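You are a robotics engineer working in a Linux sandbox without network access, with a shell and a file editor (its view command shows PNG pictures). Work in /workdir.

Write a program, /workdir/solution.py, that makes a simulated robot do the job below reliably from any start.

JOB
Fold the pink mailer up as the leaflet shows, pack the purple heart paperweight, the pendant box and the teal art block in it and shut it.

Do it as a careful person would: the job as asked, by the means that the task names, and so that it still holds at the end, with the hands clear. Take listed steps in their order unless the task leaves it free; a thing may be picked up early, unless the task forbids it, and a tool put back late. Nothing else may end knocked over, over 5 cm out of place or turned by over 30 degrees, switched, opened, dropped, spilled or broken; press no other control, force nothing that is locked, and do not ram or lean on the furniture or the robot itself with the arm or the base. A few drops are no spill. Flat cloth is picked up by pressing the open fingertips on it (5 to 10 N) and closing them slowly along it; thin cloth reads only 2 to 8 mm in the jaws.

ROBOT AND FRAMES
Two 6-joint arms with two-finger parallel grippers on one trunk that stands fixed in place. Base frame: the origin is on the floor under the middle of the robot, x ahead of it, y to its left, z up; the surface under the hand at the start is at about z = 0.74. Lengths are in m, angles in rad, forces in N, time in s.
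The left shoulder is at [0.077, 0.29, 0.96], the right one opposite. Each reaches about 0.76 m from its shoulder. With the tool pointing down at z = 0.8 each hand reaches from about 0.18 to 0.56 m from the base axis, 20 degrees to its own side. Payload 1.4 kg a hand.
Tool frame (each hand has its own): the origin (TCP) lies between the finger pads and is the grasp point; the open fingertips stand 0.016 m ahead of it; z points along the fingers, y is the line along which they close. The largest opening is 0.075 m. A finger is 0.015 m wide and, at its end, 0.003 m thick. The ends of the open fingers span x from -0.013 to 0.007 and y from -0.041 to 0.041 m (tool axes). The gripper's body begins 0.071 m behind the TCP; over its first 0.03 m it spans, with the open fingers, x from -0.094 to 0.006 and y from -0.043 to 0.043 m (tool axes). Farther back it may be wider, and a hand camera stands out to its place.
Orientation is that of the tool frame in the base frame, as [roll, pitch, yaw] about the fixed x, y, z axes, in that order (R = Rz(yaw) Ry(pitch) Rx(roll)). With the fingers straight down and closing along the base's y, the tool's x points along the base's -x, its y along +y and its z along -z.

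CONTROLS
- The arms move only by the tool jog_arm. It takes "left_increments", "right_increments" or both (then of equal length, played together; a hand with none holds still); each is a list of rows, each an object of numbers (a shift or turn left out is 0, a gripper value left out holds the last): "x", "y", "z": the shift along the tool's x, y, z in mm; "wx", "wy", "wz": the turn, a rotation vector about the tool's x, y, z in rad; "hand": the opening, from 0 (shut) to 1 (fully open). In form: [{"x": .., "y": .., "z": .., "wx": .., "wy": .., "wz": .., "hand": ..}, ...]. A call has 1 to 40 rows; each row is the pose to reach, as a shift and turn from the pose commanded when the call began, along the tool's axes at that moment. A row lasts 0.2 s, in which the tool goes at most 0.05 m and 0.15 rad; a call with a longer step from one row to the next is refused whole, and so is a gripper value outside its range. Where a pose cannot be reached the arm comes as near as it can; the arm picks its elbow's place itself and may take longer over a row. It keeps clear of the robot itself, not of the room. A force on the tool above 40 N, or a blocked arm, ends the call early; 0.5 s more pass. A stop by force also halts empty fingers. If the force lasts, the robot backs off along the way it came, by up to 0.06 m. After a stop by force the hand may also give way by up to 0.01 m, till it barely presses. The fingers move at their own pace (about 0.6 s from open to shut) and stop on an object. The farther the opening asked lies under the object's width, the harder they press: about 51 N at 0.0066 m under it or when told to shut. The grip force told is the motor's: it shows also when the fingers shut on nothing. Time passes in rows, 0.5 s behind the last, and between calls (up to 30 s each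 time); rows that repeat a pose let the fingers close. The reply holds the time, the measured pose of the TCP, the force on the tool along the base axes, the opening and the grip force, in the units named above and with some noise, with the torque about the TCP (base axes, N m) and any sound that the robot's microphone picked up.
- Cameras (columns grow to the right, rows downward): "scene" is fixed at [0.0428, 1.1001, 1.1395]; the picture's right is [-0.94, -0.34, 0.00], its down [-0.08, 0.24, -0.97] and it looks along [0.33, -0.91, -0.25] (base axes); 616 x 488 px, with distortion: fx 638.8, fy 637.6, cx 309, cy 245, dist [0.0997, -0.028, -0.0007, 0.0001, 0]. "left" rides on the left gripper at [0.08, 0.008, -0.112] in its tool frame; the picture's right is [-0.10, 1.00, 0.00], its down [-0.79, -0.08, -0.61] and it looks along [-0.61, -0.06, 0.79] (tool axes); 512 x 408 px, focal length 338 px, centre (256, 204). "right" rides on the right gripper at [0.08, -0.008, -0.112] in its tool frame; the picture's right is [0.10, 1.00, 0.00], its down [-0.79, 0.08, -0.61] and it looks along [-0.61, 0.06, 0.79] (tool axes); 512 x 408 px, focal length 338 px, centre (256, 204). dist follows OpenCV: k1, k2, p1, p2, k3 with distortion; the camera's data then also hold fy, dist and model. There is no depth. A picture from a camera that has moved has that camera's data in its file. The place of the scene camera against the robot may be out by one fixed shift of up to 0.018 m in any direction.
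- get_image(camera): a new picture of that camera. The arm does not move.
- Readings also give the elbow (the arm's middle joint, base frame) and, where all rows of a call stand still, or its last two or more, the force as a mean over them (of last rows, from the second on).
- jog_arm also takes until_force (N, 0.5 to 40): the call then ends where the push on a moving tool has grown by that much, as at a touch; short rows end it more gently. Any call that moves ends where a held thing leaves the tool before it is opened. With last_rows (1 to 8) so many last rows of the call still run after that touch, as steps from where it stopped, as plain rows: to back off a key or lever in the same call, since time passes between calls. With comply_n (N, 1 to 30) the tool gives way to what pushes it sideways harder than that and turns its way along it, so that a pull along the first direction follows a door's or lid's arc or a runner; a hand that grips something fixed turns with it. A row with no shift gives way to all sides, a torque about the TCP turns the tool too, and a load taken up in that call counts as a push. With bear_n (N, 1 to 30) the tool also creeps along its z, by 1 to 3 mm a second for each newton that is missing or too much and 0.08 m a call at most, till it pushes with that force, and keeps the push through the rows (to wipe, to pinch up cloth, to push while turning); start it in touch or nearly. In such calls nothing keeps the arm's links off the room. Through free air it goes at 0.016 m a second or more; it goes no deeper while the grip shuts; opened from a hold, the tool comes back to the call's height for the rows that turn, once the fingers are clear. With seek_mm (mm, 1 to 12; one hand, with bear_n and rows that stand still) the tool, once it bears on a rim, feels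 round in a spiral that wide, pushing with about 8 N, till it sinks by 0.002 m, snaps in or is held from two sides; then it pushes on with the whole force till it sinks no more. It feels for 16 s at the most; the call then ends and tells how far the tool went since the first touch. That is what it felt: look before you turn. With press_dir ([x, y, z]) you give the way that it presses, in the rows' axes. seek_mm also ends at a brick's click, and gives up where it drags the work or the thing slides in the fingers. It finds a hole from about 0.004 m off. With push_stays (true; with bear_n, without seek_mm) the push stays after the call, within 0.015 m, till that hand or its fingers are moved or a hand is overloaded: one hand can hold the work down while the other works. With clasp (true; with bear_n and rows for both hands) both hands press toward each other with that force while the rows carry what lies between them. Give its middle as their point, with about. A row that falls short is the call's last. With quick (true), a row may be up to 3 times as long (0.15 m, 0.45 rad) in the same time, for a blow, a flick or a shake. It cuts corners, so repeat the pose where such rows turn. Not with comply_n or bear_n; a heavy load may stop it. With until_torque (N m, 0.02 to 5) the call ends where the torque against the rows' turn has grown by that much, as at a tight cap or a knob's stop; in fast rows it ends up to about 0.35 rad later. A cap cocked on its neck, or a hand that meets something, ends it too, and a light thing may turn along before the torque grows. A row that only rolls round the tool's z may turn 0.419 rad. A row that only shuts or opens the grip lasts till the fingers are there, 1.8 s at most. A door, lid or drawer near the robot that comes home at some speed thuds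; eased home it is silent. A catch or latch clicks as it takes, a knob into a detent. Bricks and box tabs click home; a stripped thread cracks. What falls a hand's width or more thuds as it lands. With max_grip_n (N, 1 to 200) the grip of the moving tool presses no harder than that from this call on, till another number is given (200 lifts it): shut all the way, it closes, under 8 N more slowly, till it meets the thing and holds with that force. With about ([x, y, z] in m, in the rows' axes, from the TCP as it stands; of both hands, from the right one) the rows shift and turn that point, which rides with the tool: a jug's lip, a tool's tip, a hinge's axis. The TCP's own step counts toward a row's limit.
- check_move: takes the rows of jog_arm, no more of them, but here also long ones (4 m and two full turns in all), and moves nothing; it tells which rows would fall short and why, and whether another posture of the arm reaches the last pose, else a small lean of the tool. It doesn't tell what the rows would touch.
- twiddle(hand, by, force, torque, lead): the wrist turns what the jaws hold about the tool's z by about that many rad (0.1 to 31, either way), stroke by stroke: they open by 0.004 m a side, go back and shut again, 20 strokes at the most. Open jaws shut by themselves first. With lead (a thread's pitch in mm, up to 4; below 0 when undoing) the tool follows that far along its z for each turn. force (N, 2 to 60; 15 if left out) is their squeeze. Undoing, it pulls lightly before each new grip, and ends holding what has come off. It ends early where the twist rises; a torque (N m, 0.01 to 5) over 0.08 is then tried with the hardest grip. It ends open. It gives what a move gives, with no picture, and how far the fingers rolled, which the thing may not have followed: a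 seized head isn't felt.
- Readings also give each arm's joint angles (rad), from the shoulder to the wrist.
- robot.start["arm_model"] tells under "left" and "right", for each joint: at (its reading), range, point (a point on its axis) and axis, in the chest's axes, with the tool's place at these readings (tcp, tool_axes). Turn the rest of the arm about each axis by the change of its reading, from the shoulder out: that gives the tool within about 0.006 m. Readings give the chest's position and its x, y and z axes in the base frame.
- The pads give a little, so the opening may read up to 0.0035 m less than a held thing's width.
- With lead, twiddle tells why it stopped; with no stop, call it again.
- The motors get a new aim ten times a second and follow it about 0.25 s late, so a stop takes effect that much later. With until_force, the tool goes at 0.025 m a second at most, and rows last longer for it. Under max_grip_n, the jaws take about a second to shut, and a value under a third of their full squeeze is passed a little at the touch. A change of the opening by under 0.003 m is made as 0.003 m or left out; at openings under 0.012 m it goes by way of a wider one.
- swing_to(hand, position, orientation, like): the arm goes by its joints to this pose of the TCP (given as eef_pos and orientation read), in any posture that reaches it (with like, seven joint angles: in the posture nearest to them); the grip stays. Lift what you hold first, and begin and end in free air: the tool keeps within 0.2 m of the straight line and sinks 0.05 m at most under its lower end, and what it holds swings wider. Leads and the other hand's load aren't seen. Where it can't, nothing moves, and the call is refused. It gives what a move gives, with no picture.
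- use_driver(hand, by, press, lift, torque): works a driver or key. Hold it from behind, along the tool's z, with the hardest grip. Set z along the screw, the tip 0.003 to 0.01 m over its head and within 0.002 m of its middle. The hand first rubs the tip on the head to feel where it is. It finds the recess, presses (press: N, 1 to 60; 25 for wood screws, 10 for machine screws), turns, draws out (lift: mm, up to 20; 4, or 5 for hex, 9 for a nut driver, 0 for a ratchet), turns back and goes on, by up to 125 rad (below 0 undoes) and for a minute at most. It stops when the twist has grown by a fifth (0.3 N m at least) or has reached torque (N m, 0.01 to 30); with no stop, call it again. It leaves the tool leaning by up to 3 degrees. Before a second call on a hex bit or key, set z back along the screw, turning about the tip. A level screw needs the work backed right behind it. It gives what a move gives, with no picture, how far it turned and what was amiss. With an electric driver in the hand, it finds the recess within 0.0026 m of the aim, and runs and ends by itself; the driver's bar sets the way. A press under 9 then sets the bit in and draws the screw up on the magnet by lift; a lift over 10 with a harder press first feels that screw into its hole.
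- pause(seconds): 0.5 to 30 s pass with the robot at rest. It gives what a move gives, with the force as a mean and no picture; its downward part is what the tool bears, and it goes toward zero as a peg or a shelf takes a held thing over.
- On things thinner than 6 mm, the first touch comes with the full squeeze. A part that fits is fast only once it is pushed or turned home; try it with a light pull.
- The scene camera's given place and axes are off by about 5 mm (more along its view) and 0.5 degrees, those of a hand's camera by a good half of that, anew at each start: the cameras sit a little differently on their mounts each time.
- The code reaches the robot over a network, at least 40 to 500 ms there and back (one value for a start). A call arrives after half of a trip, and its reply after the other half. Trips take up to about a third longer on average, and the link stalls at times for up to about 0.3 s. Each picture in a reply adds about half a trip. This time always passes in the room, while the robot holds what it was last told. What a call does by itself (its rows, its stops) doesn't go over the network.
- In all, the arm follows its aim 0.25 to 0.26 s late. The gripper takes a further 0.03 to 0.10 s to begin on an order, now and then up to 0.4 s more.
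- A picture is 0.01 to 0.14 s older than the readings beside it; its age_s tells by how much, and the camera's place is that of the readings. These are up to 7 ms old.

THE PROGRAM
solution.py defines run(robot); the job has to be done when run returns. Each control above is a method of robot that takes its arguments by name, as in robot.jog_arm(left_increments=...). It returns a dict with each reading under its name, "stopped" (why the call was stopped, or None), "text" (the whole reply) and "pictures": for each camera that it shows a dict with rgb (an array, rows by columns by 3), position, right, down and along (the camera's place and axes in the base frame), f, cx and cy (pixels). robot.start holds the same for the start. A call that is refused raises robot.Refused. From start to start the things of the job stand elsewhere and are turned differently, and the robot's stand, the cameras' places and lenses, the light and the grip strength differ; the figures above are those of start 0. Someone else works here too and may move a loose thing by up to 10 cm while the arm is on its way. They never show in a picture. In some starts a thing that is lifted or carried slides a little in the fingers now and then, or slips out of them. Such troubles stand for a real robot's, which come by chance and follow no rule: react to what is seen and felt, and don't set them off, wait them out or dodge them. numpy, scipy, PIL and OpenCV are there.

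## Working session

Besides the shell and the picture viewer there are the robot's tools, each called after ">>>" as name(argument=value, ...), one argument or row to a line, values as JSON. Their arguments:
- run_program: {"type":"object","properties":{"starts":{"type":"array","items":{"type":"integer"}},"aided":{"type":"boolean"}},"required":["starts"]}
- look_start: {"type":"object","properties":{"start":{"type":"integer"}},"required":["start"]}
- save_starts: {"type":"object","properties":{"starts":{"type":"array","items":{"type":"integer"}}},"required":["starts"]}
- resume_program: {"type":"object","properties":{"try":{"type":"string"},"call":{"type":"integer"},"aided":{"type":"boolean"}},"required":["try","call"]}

Start 0 reads:
clock: 0.0
left_eef_pos: [0.3057, 0.1361, 1.0164]
left_orientation: [3.138, 0.003, 3.135]
left_force: [0.2, 0.4, -0.2]
left_wrist_torque: [0.01, 0.0, 0.02]
left_finger_gap: 0.075
left_finger_force: 0.0
left_joint angles: [0.518, 0.244, 0.0, 1.405, 1.492, 1.576, 0.511]
left_elbow: [0.133, 0.2592, 1.2159]
right_eef_pos: [0.2976, -0.1509, 1.0035]
right_orientation: [3.136, 0.0, -3.138]
right_force: [0.4, -0.5, 0.3]
right_wrist_torque: [-0.03, 0.0, -0.03]
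right_finger_gap: 0.075
right_finger_force: 0.1
right_joint angles: [0.485, 0.18, 0.0, 1.536, 1.424, 1.567, 0.482]
right_elbow: [0.119, -0.269, 1.22]
chest position: [-0.0002, -0.0, 0.9598]
chest axes: [[1.0, -0.0002, 0.0], [0.0002, 1.0, 0.0], [0.0, 0.0, 1.0]]
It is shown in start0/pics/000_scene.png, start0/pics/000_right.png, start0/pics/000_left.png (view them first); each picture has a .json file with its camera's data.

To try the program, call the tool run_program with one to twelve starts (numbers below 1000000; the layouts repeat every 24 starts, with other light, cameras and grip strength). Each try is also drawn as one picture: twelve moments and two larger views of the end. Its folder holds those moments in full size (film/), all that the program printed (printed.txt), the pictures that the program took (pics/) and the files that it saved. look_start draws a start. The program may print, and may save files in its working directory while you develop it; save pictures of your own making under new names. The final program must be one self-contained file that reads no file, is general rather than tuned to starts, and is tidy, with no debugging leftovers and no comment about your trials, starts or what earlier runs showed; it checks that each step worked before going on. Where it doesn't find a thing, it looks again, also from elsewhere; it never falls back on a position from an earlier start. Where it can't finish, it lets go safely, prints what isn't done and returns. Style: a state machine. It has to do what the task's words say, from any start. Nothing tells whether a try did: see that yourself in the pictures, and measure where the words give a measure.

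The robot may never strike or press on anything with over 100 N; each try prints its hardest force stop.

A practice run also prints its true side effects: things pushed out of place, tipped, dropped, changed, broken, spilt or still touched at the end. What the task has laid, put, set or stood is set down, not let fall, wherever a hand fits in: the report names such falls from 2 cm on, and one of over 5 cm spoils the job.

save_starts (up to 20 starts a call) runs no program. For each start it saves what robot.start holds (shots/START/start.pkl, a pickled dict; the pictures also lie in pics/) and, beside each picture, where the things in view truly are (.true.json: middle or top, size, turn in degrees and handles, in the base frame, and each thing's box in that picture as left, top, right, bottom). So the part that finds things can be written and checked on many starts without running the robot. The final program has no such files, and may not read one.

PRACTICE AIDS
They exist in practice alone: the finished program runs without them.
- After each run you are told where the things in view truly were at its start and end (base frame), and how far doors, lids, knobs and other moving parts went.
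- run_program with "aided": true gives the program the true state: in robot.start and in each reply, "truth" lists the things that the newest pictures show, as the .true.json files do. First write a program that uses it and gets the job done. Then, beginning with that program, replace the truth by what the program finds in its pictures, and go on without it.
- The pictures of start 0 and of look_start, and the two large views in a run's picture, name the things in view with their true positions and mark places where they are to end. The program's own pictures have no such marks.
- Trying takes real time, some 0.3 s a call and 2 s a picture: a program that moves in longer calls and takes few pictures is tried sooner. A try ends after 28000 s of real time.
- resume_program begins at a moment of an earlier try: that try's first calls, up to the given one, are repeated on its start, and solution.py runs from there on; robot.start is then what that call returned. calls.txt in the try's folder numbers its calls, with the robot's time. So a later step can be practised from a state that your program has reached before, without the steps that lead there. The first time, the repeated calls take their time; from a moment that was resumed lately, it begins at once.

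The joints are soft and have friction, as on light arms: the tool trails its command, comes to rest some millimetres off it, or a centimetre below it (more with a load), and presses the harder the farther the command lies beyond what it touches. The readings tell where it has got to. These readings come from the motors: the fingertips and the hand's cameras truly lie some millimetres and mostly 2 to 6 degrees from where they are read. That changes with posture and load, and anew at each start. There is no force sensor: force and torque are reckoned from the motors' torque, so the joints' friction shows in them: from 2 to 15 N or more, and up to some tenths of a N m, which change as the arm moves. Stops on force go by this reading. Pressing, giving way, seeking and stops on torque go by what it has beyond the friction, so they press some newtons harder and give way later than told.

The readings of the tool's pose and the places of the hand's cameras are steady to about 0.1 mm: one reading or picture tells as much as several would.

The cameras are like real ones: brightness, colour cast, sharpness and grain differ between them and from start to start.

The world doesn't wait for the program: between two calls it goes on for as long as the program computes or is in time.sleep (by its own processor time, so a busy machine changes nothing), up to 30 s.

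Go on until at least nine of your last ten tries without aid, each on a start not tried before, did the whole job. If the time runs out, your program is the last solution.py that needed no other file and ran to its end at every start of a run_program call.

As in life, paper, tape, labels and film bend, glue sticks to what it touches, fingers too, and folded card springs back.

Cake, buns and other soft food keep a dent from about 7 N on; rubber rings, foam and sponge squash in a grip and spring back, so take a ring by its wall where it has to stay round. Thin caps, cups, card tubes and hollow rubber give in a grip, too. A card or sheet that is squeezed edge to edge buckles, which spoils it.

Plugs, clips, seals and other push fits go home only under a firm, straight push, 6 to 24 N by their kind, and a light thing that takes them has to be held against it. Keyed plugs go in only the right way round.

```bash
cd /workdir; ls -laR . | head -50; nproc; free -g; python3 -c "import cv2, numpy, scipy; print(cv2.__version__, numpy.__version__, scipy.__version__)"
```

```text
.:
total 16
drwxr-xr-x  4 agent agent 4096 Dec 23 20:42 .
drwxr-xr-x 22 root  root  4096 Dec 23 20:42 ..
drwxr-xr-x  2 agent agent 4096 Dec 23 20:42 pics
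drwxr-xr-x  3 agent agent 4096 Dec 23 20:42 start0

./pics:
total 8
drwxr-xr-x 2 agent agent 4096 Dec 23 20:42 .
drwxr-xr-x 4 agent agent 4096 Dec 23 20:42 ..

./start0:
total 12
drwxr-xr-x 3 agent agent 4096 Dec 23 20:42 .
drwxr-xr-x 4 agent agent 4096 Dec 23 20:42 ..
drwxr-xr-x 2 agent agent 4096 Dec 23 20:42 pics

./start0/pics:
total 1064
drwxr-xr-x 2 agent agent   4096 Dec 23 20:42 .
drwxr-xr-x 3 agent agent   4096 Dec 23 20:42 ..
-rw-r--r-- 1 agent agent    197 Jan  1  1970 000_left.json
-rw-r--r-- 1 agent agent 336150 Jan  1  1970 000_left.png
-rw-r--r-- 1 agent agent    196 Jan  1  1970 000_right.json
-rw-r--r-- 1 agent agent 291185 Jan  1  1970 000_right.png
-rw-r--r-- 1 agent agent    274 Jan  1  1970 000_scene.json
-rw-r--r-- 1 agent agent 432453 Jan  1  1970 000_scene.png
2
               total        used        free      shared  buff/cache   available
Mem:               3           0           3           0           0           3
Swap:              0           0           0
4.12.0 2.3.5 1.16.1
```

View /workdir/start0/pics/000_scene.png

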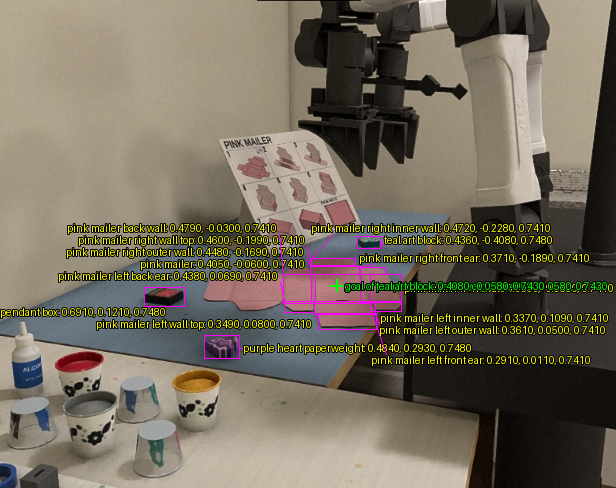

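View /workdir/start0/pics/000_right.png

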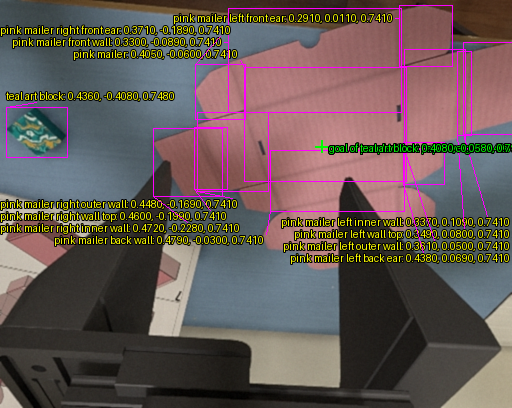

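View /workdir/start0/pics/000_left.png

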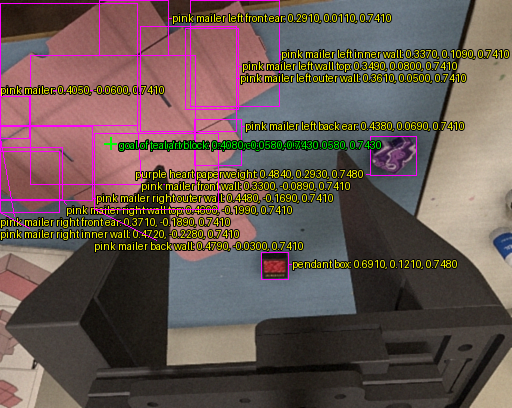

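>>> save_starts(
  starts=[0,1,2,3,4,5,6,7,8,9,10,11,12,13,14,15,16,17,18,19],
)

```text
shots/0: start.pkl, pics/000_scene.true.json, pics/000_right.true.json, pics/000_left.true.json
shots/1: start.pkl, pics/000_scene.true.json, pics/000_right.true.json, pics/000_left.true.json
shots/2: start.pkl, pics/000_scene.true.json, pics/000_right.true.json, pics/000_left.true.json
shots/3: start.pkl, pics/000_scene.true.json, pics/000_right.true.json, pics/000_left.true.json
shots/4: start.pkl, pics/000_scene.true.json, pics/000_right.true.json, pics/000_left.true.json
shots/5: start.pkl, pics/000_scene.true.json, pics/000_right.true.json, pics/000_left.true.json
shots/6: start.pkl, pics/000_scene.true.json, pics/000_right.true.json, pics/000_left.true.json
shots/7: start.pkl, pics/000_scene.true.json, pics/000_right.true.json, pics/000_left.true.json
shots/8: start.pkl, pics/000_scene.true.json, pics/000_right.true.json, pics/000_left.true.json
shots/9: start.pkl, pics/000_scene.true.json, pics/000_right.true.json, pics/000_left.true.json
shots/10: start.pkl, pics/000_scene.true.json, pics/000_right.true.json, pics/000_left.true.json
shots/11: start.pkl, pics/000_scene.true.json, pics/000_right.true.json, pics/000_left.true.json
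shots/12: start.pkl, pics/000_scene.true.json, pics/000_right.true.json, pics/000_left.true.json
shots/13: start.pkl, pics/000_scene.true.json, pics/000_right.true.json, pics/000_left.true.json
shots/14: start.pkl, pics/000_scene.true.json, pics/000_right.true.json, pics/000_left.true.json
shots/15: start.pkl, pics/000_scene.true.json, pics/000_right.true.json, pics/000_left.true.json
shots/16: start.pkl, pics/000_scene.true.json, pics/000_right.true.json, pics/000_left.true.json
shots/17: start.pkl, pics/000_scene.true.json, pics/000_right.true.json, pics/000_left.true.json
shots/18: start.pkl, pics/000_scene.true.json, pics/000_right.true.json, pics/000_left.true.json
shots/19: start.pkl, pics/000_scene.true.json, pics/000_right.true.json, pics/000_left.true.json
```

```bash
cd /workdir; cat start0/pics/*.json; ls -R shots | head -40
```

```text
{"position": [0.2249, 0.1437, 1.128], "right": [0.103, 0.9947, 0.0039], "down": [0.7853, -0.0837, 0.6134], "along": [0.6105, -0.0601, -0.7897], "f": 338.2, "cx": 256.0, "cy": 204.0, "age_s": 0.022}{"position": [0.218, -0.1601, 1.114], "right": [-0.1008, 0.9949, 0.0046], "down": [0.7874, 0.077, 0.6116], "along": [0.6082, 0.0653, -0.7911], "f": 338.2, "cx": 256.0, "cy": 204.0, "age_s": 0.047}{"position": [0.0428, 1.1001, 1.1395], "right": [-0.9412, -0.3378, 0.0], "down": [-0.0847, 0.236, -0.968], "along": [0.327, -0.9111, -0.2508], "f": 638.8, "cx": 309.0, "cy": 245.0, "fy": 637.6, "dist": [0.0997, -0.028, -0.0007, 0.0001, 0], "model": "radial", "age_s": 0.059}shots:
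0
1
10
11
12
13
14
15
16
17
18
19
2
3
4
5
6
7
8
9

shots/0:
pics
start.pkl

shots/0/pics:
000_left.json
000_left.png
000_left.true.json
000_right.json
000_right.png
000_right.true.json
000_scene.json
000_scene.png
000_scene.true.json

shots/1:
pics
start.pkl
```

>>> save_starts(
  starts=[20,21,22,23],
)

```text
shots/20: start.pkl, pics/000_scene.true.json, pics/000_right.true.json, pics/000_left.true.json
shots/21: start.pkl, pics/000_scene.true.json, pics/000_right.true.json, pics/000_left.true.json
shots/22: start.pkl, pics/000_scene.true.json, pics/000_right.true.json, pics/000_left.true.json
shots/23: start.pkl, pics/000_scene.true.json, pics/000_right.true.json, pics/000_left.true.json
```

```bash
cd /workdir; cat shots/0/pics/000_scene.true.json; echo; python3 -c "
import pickle
d=pickle.load(open('shots/0/start.pkl','rb'))
for k,v in d.items():
    if k=='pictures':
        for c,p in v.items(): print(c,{a:(b if a!='rgb' else b.shape) for a,b in p.items()})
    else: print(k,':',v)
"
```

```text
{"time_s": 0.0, "things": [{"name": "pink mailer", "centre": [0.405, -0.06, 0.741], "size": [0.176, 0.103, 0.003], "yaw": -68.0, "tilt": 0, "foot_top_z": [0.74, 0.743], "box": [311, 274, 370, 303]}, {"name": "purple heart paperweight", "centre": [0.484, 0.293, 0.748], "size": [0.055, 0.05, 0.016], "yaw": 101.0, "tilt": 0, "foot_top_z": [0.74, 0.756], "box": [204, 335, 239, 358]}, {"name": "pink mailer inside", "top": [0.408, -0.058, 0.743], "size": [0.132, 0.076], "yaw": -68.0}, {"name": "pendant box", "centre": [0.691, 0.121, 0.748], "size": [0.045, 0.055, 0.016], "yaw": 87.0, "tilt": 0, "foot_top_z": [0.74, 0.756], "box": [144, 287, 184, 306]}, {"name": "teal art block", "centre": [0.436, -0.408, 0.748], "size": [0.045, 0.045, 0.016], "yaw": 35.0, "tilt": 0, "foot_top_z":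 [0.74, 0.756], "box": [357, 236, 380, 248]}, {"name": "pink mailer front wall", "centre": [0.33, -0.089, 0.741], "moves": "turns", "axis": [-0.37, 0.93, 0.0], "pivot": [0.357, -0.079, 0.741], "now": 0.0, "shut_open": [90.0, 0.0], "box": [360, 274, 401, 302]}, {"name": "pink mailer right front ear", "centre": [0.371, -0.189, 0.741], "handles": [[0.381, -0.203, 0.741]], "moves": "turns", "axis": [-0.93, -0.37, 0.0], "pivot": [0.361, -0.169, 0.741], "now": -0.0, "shut_open": [90.0, 0.0], "box": [359, 267, 385, 274]}, {"name": "pink mailer left inner wall", "centre": [0.337, 0.109, 0.741], "handles": [[0.33, 0.128, 0.741]], "moves": "turns", "axis": [0.93, 0.37, 0.0], "pivot": [0.348, 0.083, 0.741], "now": -0.0, "shut_open": [90.0, 0.0], "box": [318, 313, 376, 329]}, {"name": "pink mailer left wall top", "centre": [0.349, 0.08, 0.741], "moves": "turns", "axis": [0.93, 0.37, 0.0], "pivot": [0.35, 0.076, 0.741], "now": -0.0, "shut_open": [90.0, 0.0], "box": [318, 313, 373, 314]}, {"name": "pink mailer left outer wall", "centre": [0.361, 0.05, 0.741], "moves": "turns", "axis": [0.93, 0.37, 0.0], "pivot": [0.372, 0.022, 0.741], "now": -0.0, "shut_open": [90.0, 0.0], "box": [314, 301, 375, 314]}, {"name": "pink mailer left front ear", "centre": [0.291, 0.011, 0.741], "handles": [[0.289, 0.028, 0.741]], "moves": "turns", "axis": [0.93, 0.37, 0.0], "pivot": [0.298, -0.011, 0.741], "now": -0.0, "shut_open": [90.0, 0.0], "box": [371, 301, 401, 311]}, {"name": "pink mailer right outer wall", "centre": [0.448, -0.169, 0.741], "moves": "turns", "axis": [-0.93, -0.37, 0.0], "pivot": [0.437, -0.142, 0.741], "now": -0.0, "shut_open": [90.0, 0.0], "box": [310, 266, 360, 274]}, {"name": "pink mailer right wall top", "centre": [0.46, -0.199, 0.741], "moves": "turns", "axis": [-0.93, -0.37, 0.0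], "pivot": [0.459, -0.195, 0.741], "now": -0.0, "shut_open": [90.0, 0.0], "box": [311, 265, 355, 266]}, {"name": "pink mailer left back ear", "centre": [0.438, 0.069, 0.741], "handles": [[0.428, 0.084, 0.741]], "moves": "turns", "axis": [0.93, 0.37, 0.0], "pivot": [0.449, 0.049, 0.741], "now": 0.0, "shut_open": [90.0, 0.0], "box": [284, 301, 314, 312]}, {"name": "pink mailer right inner wall", "centre": [0.472, -0.228, 0.741], "handles": [[0.479, -0.247, 0.741]], "moves": "turns", "axis": [-0.93, -0.37, 0.0], "pivot": [0.461, -0.202, 0.741], "now": -0.0, "shut_open": [90.0, 0.0], "box": [311, 258, 355, 266]}, {"name": "pink mailer back wall", "centre": [0.479, -0.03, 0.741], "moves": "turns", "axis": [0.37, -0.93, 0.0], "pivot": [0.452, -0.04, 0.741], "now": -0.0, "shut_open": [90.0, 0.0], "box": [283, 274, 315, 303]}]}
stopped : None
text : clock: 0.0
left_eef_pos: [0.3057, 0.1361, 1.0164]
left_orientation: [3.138, 0.003, 3.135]
left_force: [0.2, 0.4, -0.2]
left_wrist_torque: [0.01, 0.0, 0.02]
left_finger_gap: 0.075
left_finger_force: 0.0
left_joint angles: [0.518, 0.244, 0.0, 1.405, 1.492, 1.576, 0.511]
left_elbow: [0.133, 0.2592, 1.2159]
right_eef_pos: [0.2976, -0.1509, 1.0035]
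right_orientation: [3.136, 0.0, -3.138]
right_force: [0.4, -0.5, 0.3]
right_wrist_torque: [-0.03, 0.0, -0.03]
right_finger_gap: 0.075
right_finger_force: 0.1
right_joint angles: [0.485, 0.18, 0.0, 1.536, 1.424, 1.567, 0.482]
right_elbow: [0.119, -0.269, 1.22]
chest position: [-0.0002, -0.0, 0.9598]
chest axes: [[1.0, -0.0002, 0.0], [0.0002, 1.0, 0.0], [0.0, 0.0, 1.0]]
clock : 0.0
left_eef_pos : [0.3057, 0.1361, 1.0164]
left_orientation : [3.138, 0.003, 3.135]
left_force : [0.2, 0.4, -0.2]
left_wrist_torque : [0.01, 0.0, 0.02]
left_finger_gap : 0.075
left_finger_force : 0.0
left_joint angles : [0.518, 0.244, 0.0, 1.405, 1.492, 1.576, 0.511]
left_elbow : [0.133, 0.2592, 1.2159]
right_eef_pos : [0.2976, -0.1509, 1.0035]
right_orientation : [3.136, 0.0, -3.138]
right_force : [0.4, -0.5, 0.3]
right_wrist_torque : [-0.03, 0.0, -0.03]
right_finger_gap : 0.075
right_finger_force : 0.1
right_joint angles : [0.485, 0.18, 0.0, 1.536, 1.424, 1.567, 0.482]
right_elbow : [0.119, -0.269, 1.22]
chest position : [-0.0002, -0.0, 0.9598]
chest axes : [[1.0, -0.0002, 0.0], [0.0002, 1.0, 0.0], [0.0, 0.0, 1.0]]
scene {'position': array([0.0428, 1.1001, 1.1395]), 'right': array([-0.9412, -0.3378,  0.    ]), 'down': array([-0.0847,  0.236 , -0.968 ]), 'along': array([ 0.327 , -0.9111, -0.2508]), 'f': 638.8, 'cx': 309.0, 'cy': 245.0, 'fy': 637.6, 'dist': array([ 0.0997, -0.028 , -0.0007,  0.0001,  0.    ]), 'model': 'radial', 'age_s': 0.059, 'rgb': (488, 616, 3)}
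right {'position': array([ 0.218 , -0.1601,  1.114 ]), 'right': array([-0.1008,  0.9949,  0.0046]), 'down': array([0.7874, 0.077 , 0.6116]), 'along': array([ 0.6082,  0.0653, -0.7911]), 'f': 338.2, 'cx': 256.0, 'cy': 204.0, 'age_s': 0.047, 'rgb': (408, 512, 3)}
left {'position': array([0.2249, 0.1437, 1.128 ]), 'right': array([0.103 , 0.9947, 0.0039]), 'down': array([ 0.7853, -0.0837,  0.6134]), 'along': array([ 0.6105, -0.0601, -0.7897]), 'f': 338.2, 'cx': 256.0, 'cy': 204.0, 'age_s': 0.022, 'rgb': (408, 512, 3)}
arm_model : {'left': {'at': [0.51749, 0.24382, 0.0, 1.40499, 1.49208, 1.57533, 0.51156], 'range': [[-2.58309, 3.01942], [-1.53589, 2.05949], [0.0, 0.0], [0.03491, 3.05433], [-1.53589, 1.53589], [0.03491, 3.10669], [-2.05949, 2.05949]], 'point': [[0.06, 0.3, -0.0409], [0.0774, 0.2901, 0.0], [0.0774, 0.2901, 0.0], [0.1328, 0.2586, 0.2562], [0.3491, 0.1354, 0.2969], [0.3835, 0.1159, 0.2229], [0.3492, 0.1355, 0.1876]], 'axis': [[0.0, 0.0, -1.0], [0.4947, 0.8691, 0.0], [0.0, 0.0, 0.0], [0.4947, 0.8691, 0.0], [0.4947, 0.8691, 0.0], [0.8691, -0.4947, 0.0006], [-0.0028, -0.0036, 1.0]], 'slides': [False, False, False, False, False, False, False], 'tcp': [0.3056, 0.1363, 0.0565], 'tool_axes': [[-1.0, 0.006, -0.0028], [0.006, 1.0, 0.0036], [0.0028, 0.0036, -1.0]]}, 'right': {'at': [0.48485, 0.17959, 0.0, 1.53606, 1.42384, 1.56678, 0.48189], 'range': [[-2.58309, 3.01942], [-1.53589, 2.05949], [0.0, 0.0], [0.03491, 3.05433], [-1.53589, 1.53589], [0.03491, 3.10669], [-2.05949, 2.05949]], 'point': [[0.06, -0.3, -0.0409], [0.0777, -0.2907, 0.0], [0.0777, -0.2907, 0.0], [0.1194, -0.2687, 0.2598], [0.3416, -0.1516, 0.2838], [0.3766, -0.1332, 0.2098], [0.3417, -0.1514, 0.1745]], 'axis': [[0.0, 0.0, 1.0], [-0.4661, 0.8847, 0.0], [0.0, 0.0, 0.0], [-0.4661, 0.8847, 0.0], [-0.4661, 0.8847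, 0.0], [-0.8847, -0.4661, -0.002], [0.0, 0.0044, -1.0]], 'slides': [False, False, False, False, False, False, False], 'tcp': [0.2977, -0.151, 0.0435], 'tool_axes': [[-1.0, -0.003, 0.0], [-0.003, 1.0, 0.0044], [0.0, 0.0044, -1.0]]}}
```

View /workdir/shots/0/pics/000_scene.png

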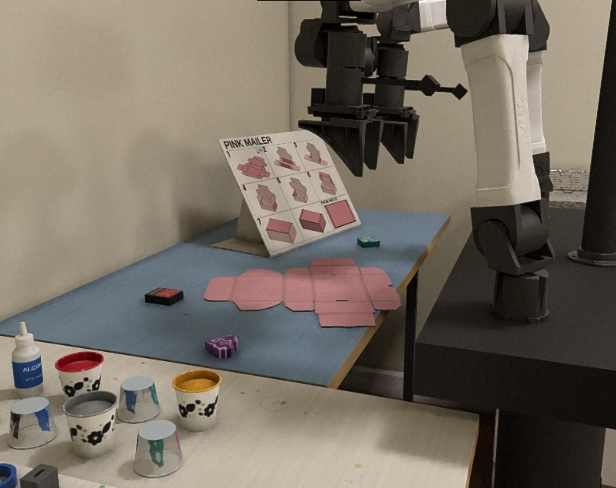

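```bash
cd /workdir; mkdir -p tmp; cat > tools_mont.py <<'E'
import sys, cv2, numpy as np
def mont(files, cols, out, scale=1.0, labels=None):
    ims=[cv2.imread(f) if isinstance(f,str) else f for f in files]
    ims=[cv2.resize(i,None,fx=scale,fy=scale,interpolation=cv2.INTER_AREA if scale<1 else cv2.INTER_CUBIC) for i in ims]
    h=max(i.shape[0] for i in ims); w=max(i.shape[1] for i in ims)
    rows=(len(ims)+cols-1)//cols
    M=np.zeros((rows*h,cols*w,3),np.uint8)
    for k,i in enumerate(ims):
        M[k//cols*h:k//cols*h+i.shape[0],k%cols*w:k%cols*w+i.shape[1]]=i
        if labels: cv2.putText(M,str(labels[k]),(k%cols*w+4,k//cols*h+16),0,0.5,(0,255,255),1,cv2.LINE_AA)
    cv2.imwrite(out,M)
E
python3 -c "
from tools_mont import *
mont([f'shots/{i}/pics/000_scene.png' for i in range(12)],4,'tmp/m1.png',0.8,list(range(12)))
mont([f'shots/{i}/pics/000_scene.png' for i in range(12,24)],4,'tmp/m2.png',0.8,list(range(12,24)))
import json,glob
for i in range(24):
    T={}
    for f in glob.glob(f'shots/{i}/pics/*.true.json'):
        for t in json.load(open(f))['things']: T[t['name']]=t
    print(i,end=' ')
    for n in ['pink mailer','purple heart paperweight','pendant box','teal art block']:
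        t=T.get(n)
        print(n[:6], t and (t['centre'],t['size'],t['yaw']),end=' ')
    print([n for n in T if not n.startswith('pink') and n not in ['purple heart paperweight','pendant box','teal art block']])
"
```

```text
0 pink m ([0.405, -0.06, 0.741], [0.176, 0.103, 0.003], -68.0) purple ([0.484, 0.293, 0.748], [0.055, 0.05, 0.016], 101.0) pendan ([0.691, 0.121, 0.748], [0.045, 0.055, 0.016], 87.0) teal a ([0.436, -0.408, 0.748], [0.045, 0.045, 0.016], 35.0) []
1 pink m ([0.47, -0.022, 0.741], [0.176, 0.103, 0.003], -97.0) purple ([0.373, 0.234, 0.748], [0.055, 0.05, 0.016], 162.0) pendan ([0.624, 0.162, 0.748], [0.045, 0.055, 0.016], 97.0) teal a ([0.36, -0.284, 0.748], [0.045, 0.045, 0.016], 119.0) []
2 pink m ([0.328, -0.011, 0.741], [0.176, 0.103, 0.003], -105.0) purple ([0.401, 0.273, 0.748], [0.055, 0.05, 0.016], 40.0) pendan ([0.573, 0.104, 0.748], [0.045, 0.055, 0.016], -58.0) teal a ([0.355, -0.29, 0.748], [0.045, 0.045, 0.016], -56.0) []
3 pink m ([0.361, 0.044, 0.741], [0.176, 0.103, 0.003], -92.0) purple ([0.343, 0.293, 0.748], [0.055, 0.05, 0.016], 135.0) pendan ([0.487, 0.288, 0.748], [0.045, 0.055, 0.016], 123.0) teal a ([0.431, -0.193, 0.748], [0.045, 0.045, 0.016], 40.0) []
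4 pink m ([0.383, -0.062, 0.741], [0.176, 0.103, 0.003], -97.0) purple ([0.485, 0.204, 0.748], [0.055, 0.05, 0.016], 97.0) pendan ([0.628, 0.203, 0.748], [0.045, 0.055, 0.016], -27.0) teal a ([0.348, -0.322, 0.748], [0.045, 0.045, 0.016], -87.0) ['gold paste cup', 'small riser cup', 'silver paste cup']
5 pink m ([0.28, 0.03, 0.741], [0.176, 0.103, 0.003], -96.0) purple ([0.25, 0.289, 0.748], [0.055, 0.05, 0.016], 17.0) pendan ([0.528, 0.16, 0.748], [0.045, 0.055, 0.016], -102.0) teal a ([0.398, -0.298, 0.748], [0.045, 0.045, 0.016], -91.0) []
6 pink m ([0.459, -0.013, 0.741], [0.176, 0.103, 0.003], -82.0) purple ([0.541, 0.265, 0.748], [0.055, 0.05, 0.016], -6.0) pendan ([0.59, 0.194, 0.748], [0.045, 0.055, 0.016], -89.0) teal a ([0.386, -0.339, 0.748], [0.045, 0.045, 0.016], 132.0) ['gold paste cup', 'small riser cup']
7 pink m ([0.345, -0.086, 0.741], [0.176, 0.103, 0.003], -71.0) purple ([0.322, 0.239, 0.748], [0.055, 0.05, 0.016], 148.0) pendan ([0.508, 0.232, 0.748], [0.045, 0.055, 0.016], -10.0) teal a ([0.313, -0.304, 0.748], [0.045, 0.045, 0.016], -143.0) []
8 pink m ([0.469, -0.086, 0.741], [0.176, 0.103, 0.003], -69.0) purple ([0.431, 0.244, 0.748], [0.055, 0.05, 0.016], 78.0) pendan ([0.684, 0.118, 0.748], [0.045, 0.055, 0.016], 44.0) teal a ([0.35, -0.341, 0.748], [0.045, 0.045, 0.016], -161.0) []
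9 pink m ([0.484, -0.047, 0.741], [0.176, 0.103, 0.003], -79.0) purple ([0.38, 0.247, 0.748], [0.055, 0.05, 0.016], 147.0) pendan ([0.613, 0.202, 0.748], [0.045, 0.055, 0.016], 170.0) teal a ([0.349, -0.255, 0.748], [0.045, 0.045, 0.016], 148.0) []
10 pink m ([0.396, 0.032, 0.741], [0.176, 0.103, 0.003], -100.0) purple ([0.354, 0.285, 0.748], [0.055, 0.05, 0.016], -174.0) pendan ([0.57, 0.257, 0.748], [0.045, 0.055, 0.016], 92.0) teal a ([0.346, -0.35, 0.748], [0.045, 0.045, 0.016], -103.0) []
11 pink m ([0.415, 0.026, 0.741], [0.176, 0.103, 0.003], -115.0) purple ([0.614, 0.151, 0.748], [0.055, 0.05, 0.016], 90.0) pendan ([0.395, 0.258, 0.748], [0.045, 0.055, 0.016], -3.0) teal a ([0.414, -0.309, 0.748], [0.045, 0.045, 0.016], -152.0) []
12 pink m ([0.408, -0.047, 0.741], [0.176, 0.103, 0.003], -93.0) purple ([0.336, 0.128, 0.748], [0.055, 0.05, 0.016], -157.0) pendan ([0.608, 0.159, 0.748], [0.045, 0.055, 0.016], -143.0) teal a ([0.394, -0.347, 0.748], [0.045, 0.045, 0.016], -40.0) []
13 pink m ([0.361, -0.119, 0.741], [0.176, 0.103, 0.003], -74.0) purple ([0.356, 0.189, 0.748], [0.055, 0.05, 0.016], 20.0) pendan ([0.706, 0.13, 0.748], [0.045, 0.055, 0.016], -39.0) teal a ([0.351, -0.415, 0.748], [0.045, 0.045, 0.016], -125.0) []
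14 pink m ([0.467, 0.013, 0.741], [0.176, 0.103, 0.003], 123.0) purple ([0.429, 0.232, 0.748], [0.055, 0.05, 0.016], -171.0) pendan ([0.684, 0.107, 0.748], [0.045, 0.055, 0.016], 132.0) teal a ([0.471, -0.484, 0.748], [0.045, 0.045, 0.016], 168.0) []
15 pink m ([0.413, -0.051, 0.741], [0.176, 0.103, 0.003], -73.0) purple ([0.583, 0.201, 0.748], [0.055, 0.05, 0.016], 102.0) pendan ([0.479, 0.228, 0.748], [0.045, 0.055, 0.016], 121.0) teal a ([0.503, -0.333, 0.748], [0.045, 0.045, 0.016], 84.0) []
16 pink m ([0.476, -0.124, 0.741], [0.176, 0.103, 0.003], -84.0) purple ([0.306, 0.204, 0.748], [0.055, 0.05, 0.016], 0.0) pendan ([0.616, 0.105, 0.748], [0.045, 0.055, 0.016], -48.0) teal a ([0.392, -0.353, 0.748], [0.045, 0.045, 0.016], 131.0) []
17 pink m ([0.477, -0.018, 0.741], [0.176, 0.103, 0.003], -67.0) purple ([0.341, 0.23, 0.748], [0.055, 0.05, 0.016], 125.0) pendan ([0.494, 0.246, 0.748], [0.045, 0.055, 0.016], 69.0) teal a ([0.332, -0.241, 0.748], [0.045, 0.045, 0.016], -54.0) []
18 pink m ([0.418, -0.032, 0.741], [0.176, 0.103, 0.003], -69.0) purple ([0.47, 0.277, 0.748], [0.055, 0.05, 0.016], -135.0) pendan ([0.597, 0.21, 0.748], [0.045, 0.055, 0.016], -45.0) teal a ([0.446, -0.336, 0.748], [0.045, 0.045, 0.016], -27.0) ['gold paste cup', 'small riser cup']
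19 pink m ([0.364, -0.106, 0.741], [0.176, 0.103, 0.003], -57.0) purple ([0.512, 0.234, 0.748], [0.055, 0.05, 0.016], 60.0) pendan ([0.374, 0.136, 0.748], [0.045, 0.055, 0.016], 159.0) teal a ([0.38, -0.367, 0.748], [0.045, 0.045, 0.016], 121.0) ['gold paste cup', 'small riser cup', 'silver paste cup', 'red paste cup']
20 pink m ([0.442, -0.065, 0.741], [0.176, 0.103, 0.003], -71.0) purple ([0.706, 0.207, 0.748], [0.055, 0.05, 0.016], -86.0) pendan ([0.502, 0.212, 0.748], [0.045, 0.055, 0.016], -105.0) teal a ([0.478, -0.402, 0.748], [0.045, 0.045, 0.016], -74.0) ['small riser cup', 'gold paste cup', 'silver paste cup', 'red paste cup']
21 pink m ([0.424, -0.103, 0.741], [0.176, 0.103, 0.003], -85.0) purple ([0.331, 0.224, 0.748], [0.055, 0.05, 0.016], -52.0) pendan ([0.499, 0.125, 0.748], [0.045, 0.055, 0.016], 123.0) teal a ([0.415, -0.444, 0.748], [0.045, 0.045, 0.016], -122.0) []
22 pink m ([0.411, 0.013, 0.741], [0.176, 0.103, 0.003], -71.0) purple ([0.484, 0.335, 0.748], [0.055, 0.05, 0.016], -84.0) pendan ([0.469, 0.238, 0.748], [0.045, 0.055, 0.016], -150.0) teal a ([0.458, -0.329, 0.748], [0.045, 0.045, 0.016], -156.0) ['gold paste cup', 'small riser cup']
23 pink m ([0.396, -0.119, 0.741], [0.176, 0.103, 0.003], -106.0) purple ([0.417, 0.199, 0.748], [0.055, 0.05, 0.016], -88.0) pendan ([0.552, 0.044, 0.748], [0.045, 0.055, 0.016], -87.0) teal a ([0.433, -0.371, 0.748], [0.045, 0.045, 0.016], -26.0) []
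```

View /workdir/tmp/m1.png

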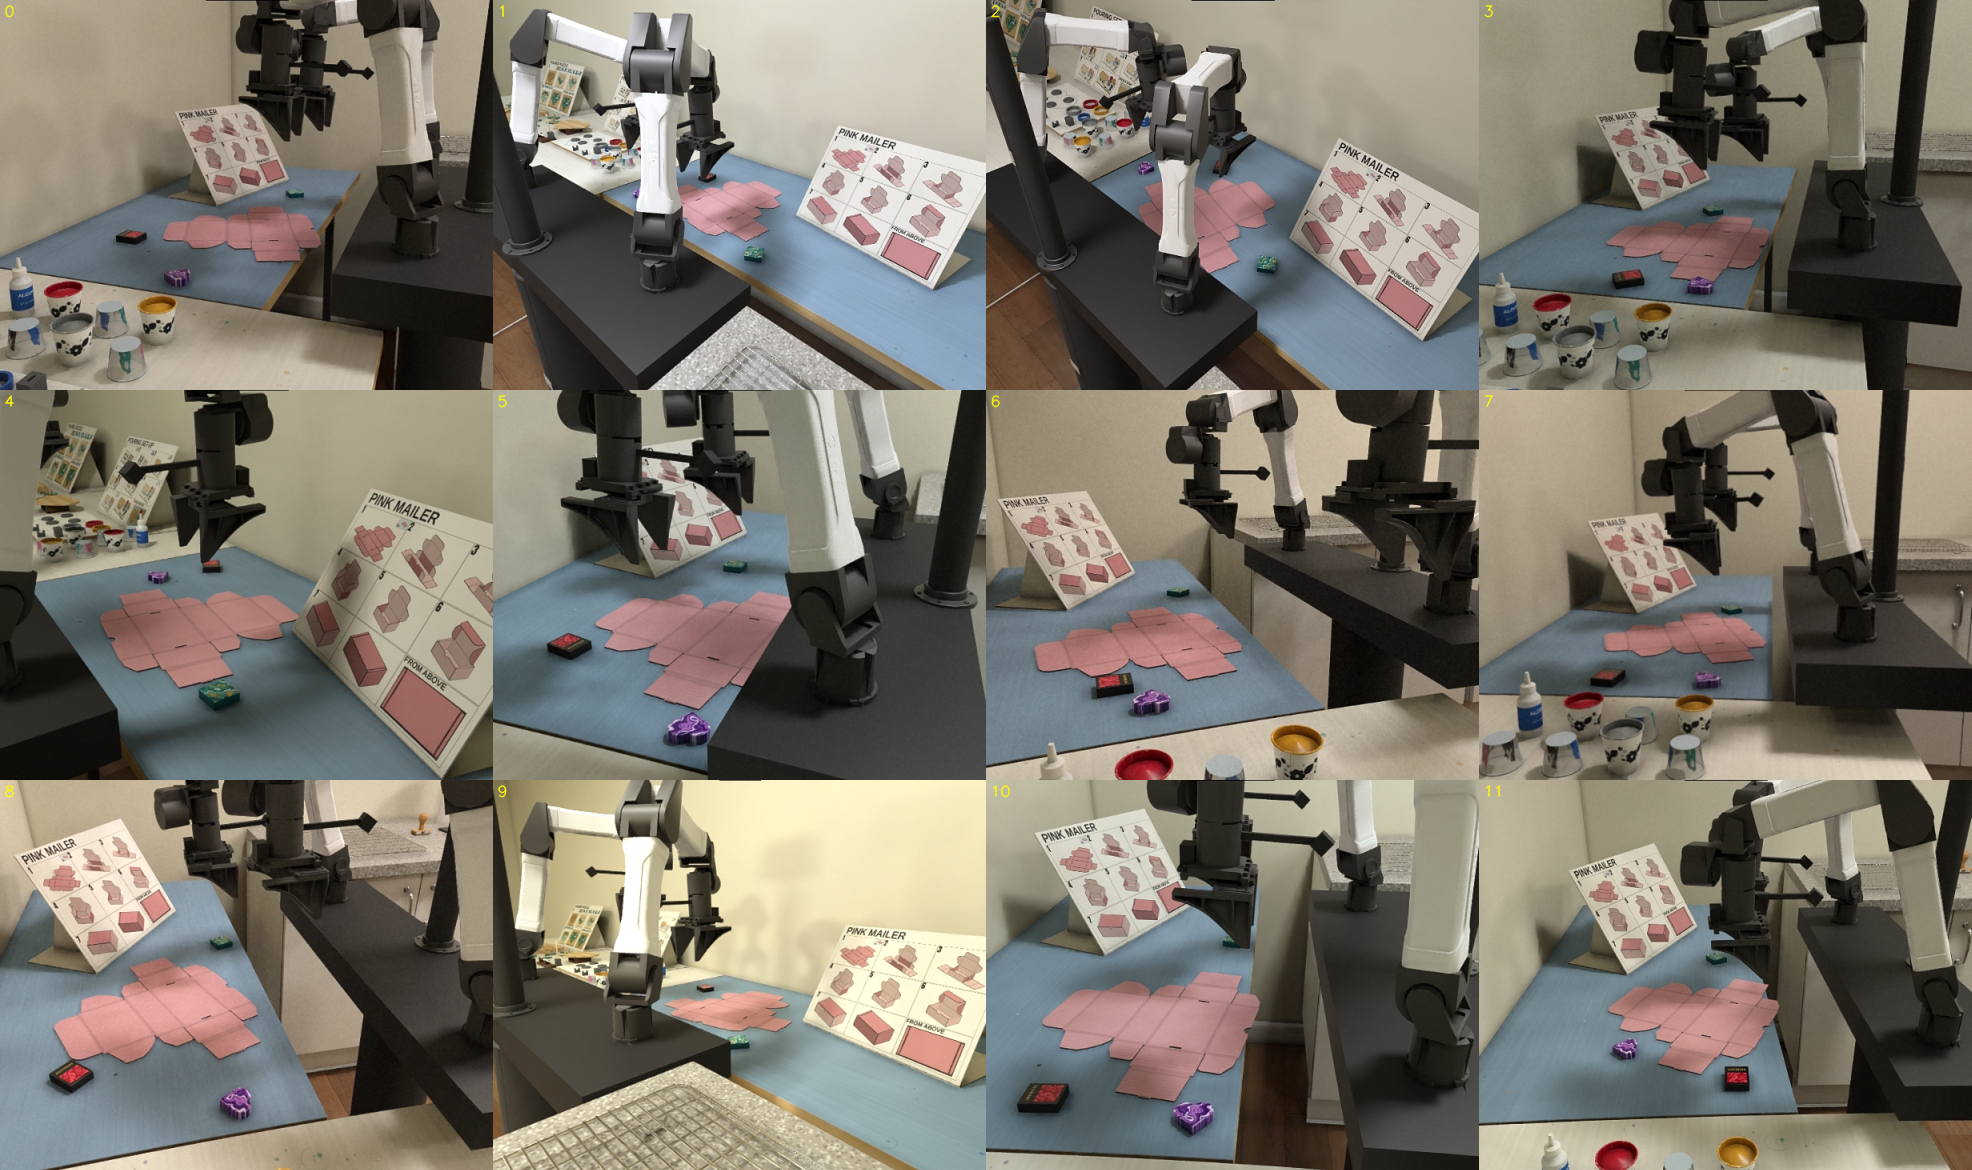

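View /workdir/tmp/m2.png

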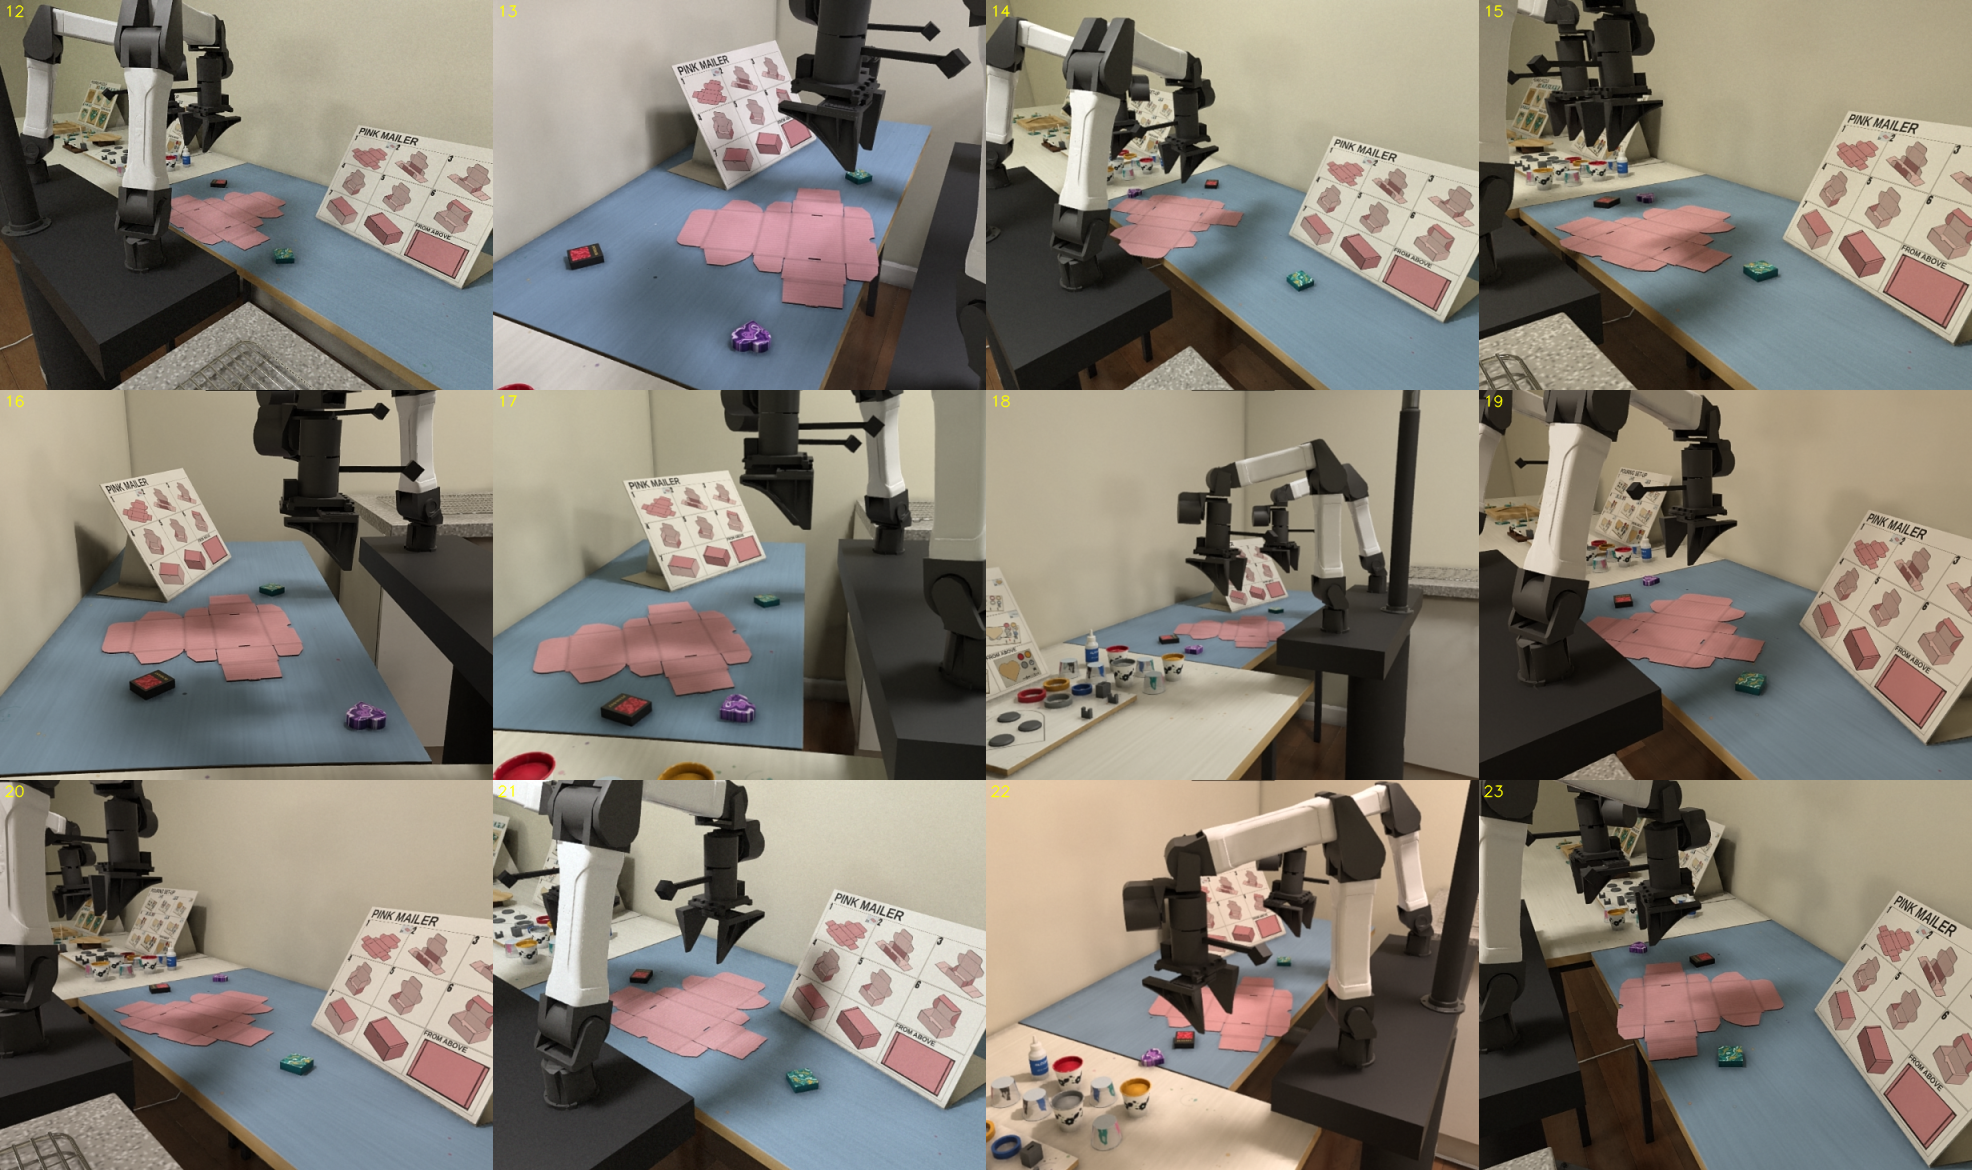

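```bash
cd /workdir; python3 -c "
import cv2
im=cv2.imread('shots/4/pics/000_scene.png')
cv2.imwrite('tmp/a.png',cv2.resize(im[100:488,100:616],None,fx=3,fy=3,interpolation=cv2.INTER_CUBIC))
"
```

```text
(no output)
```

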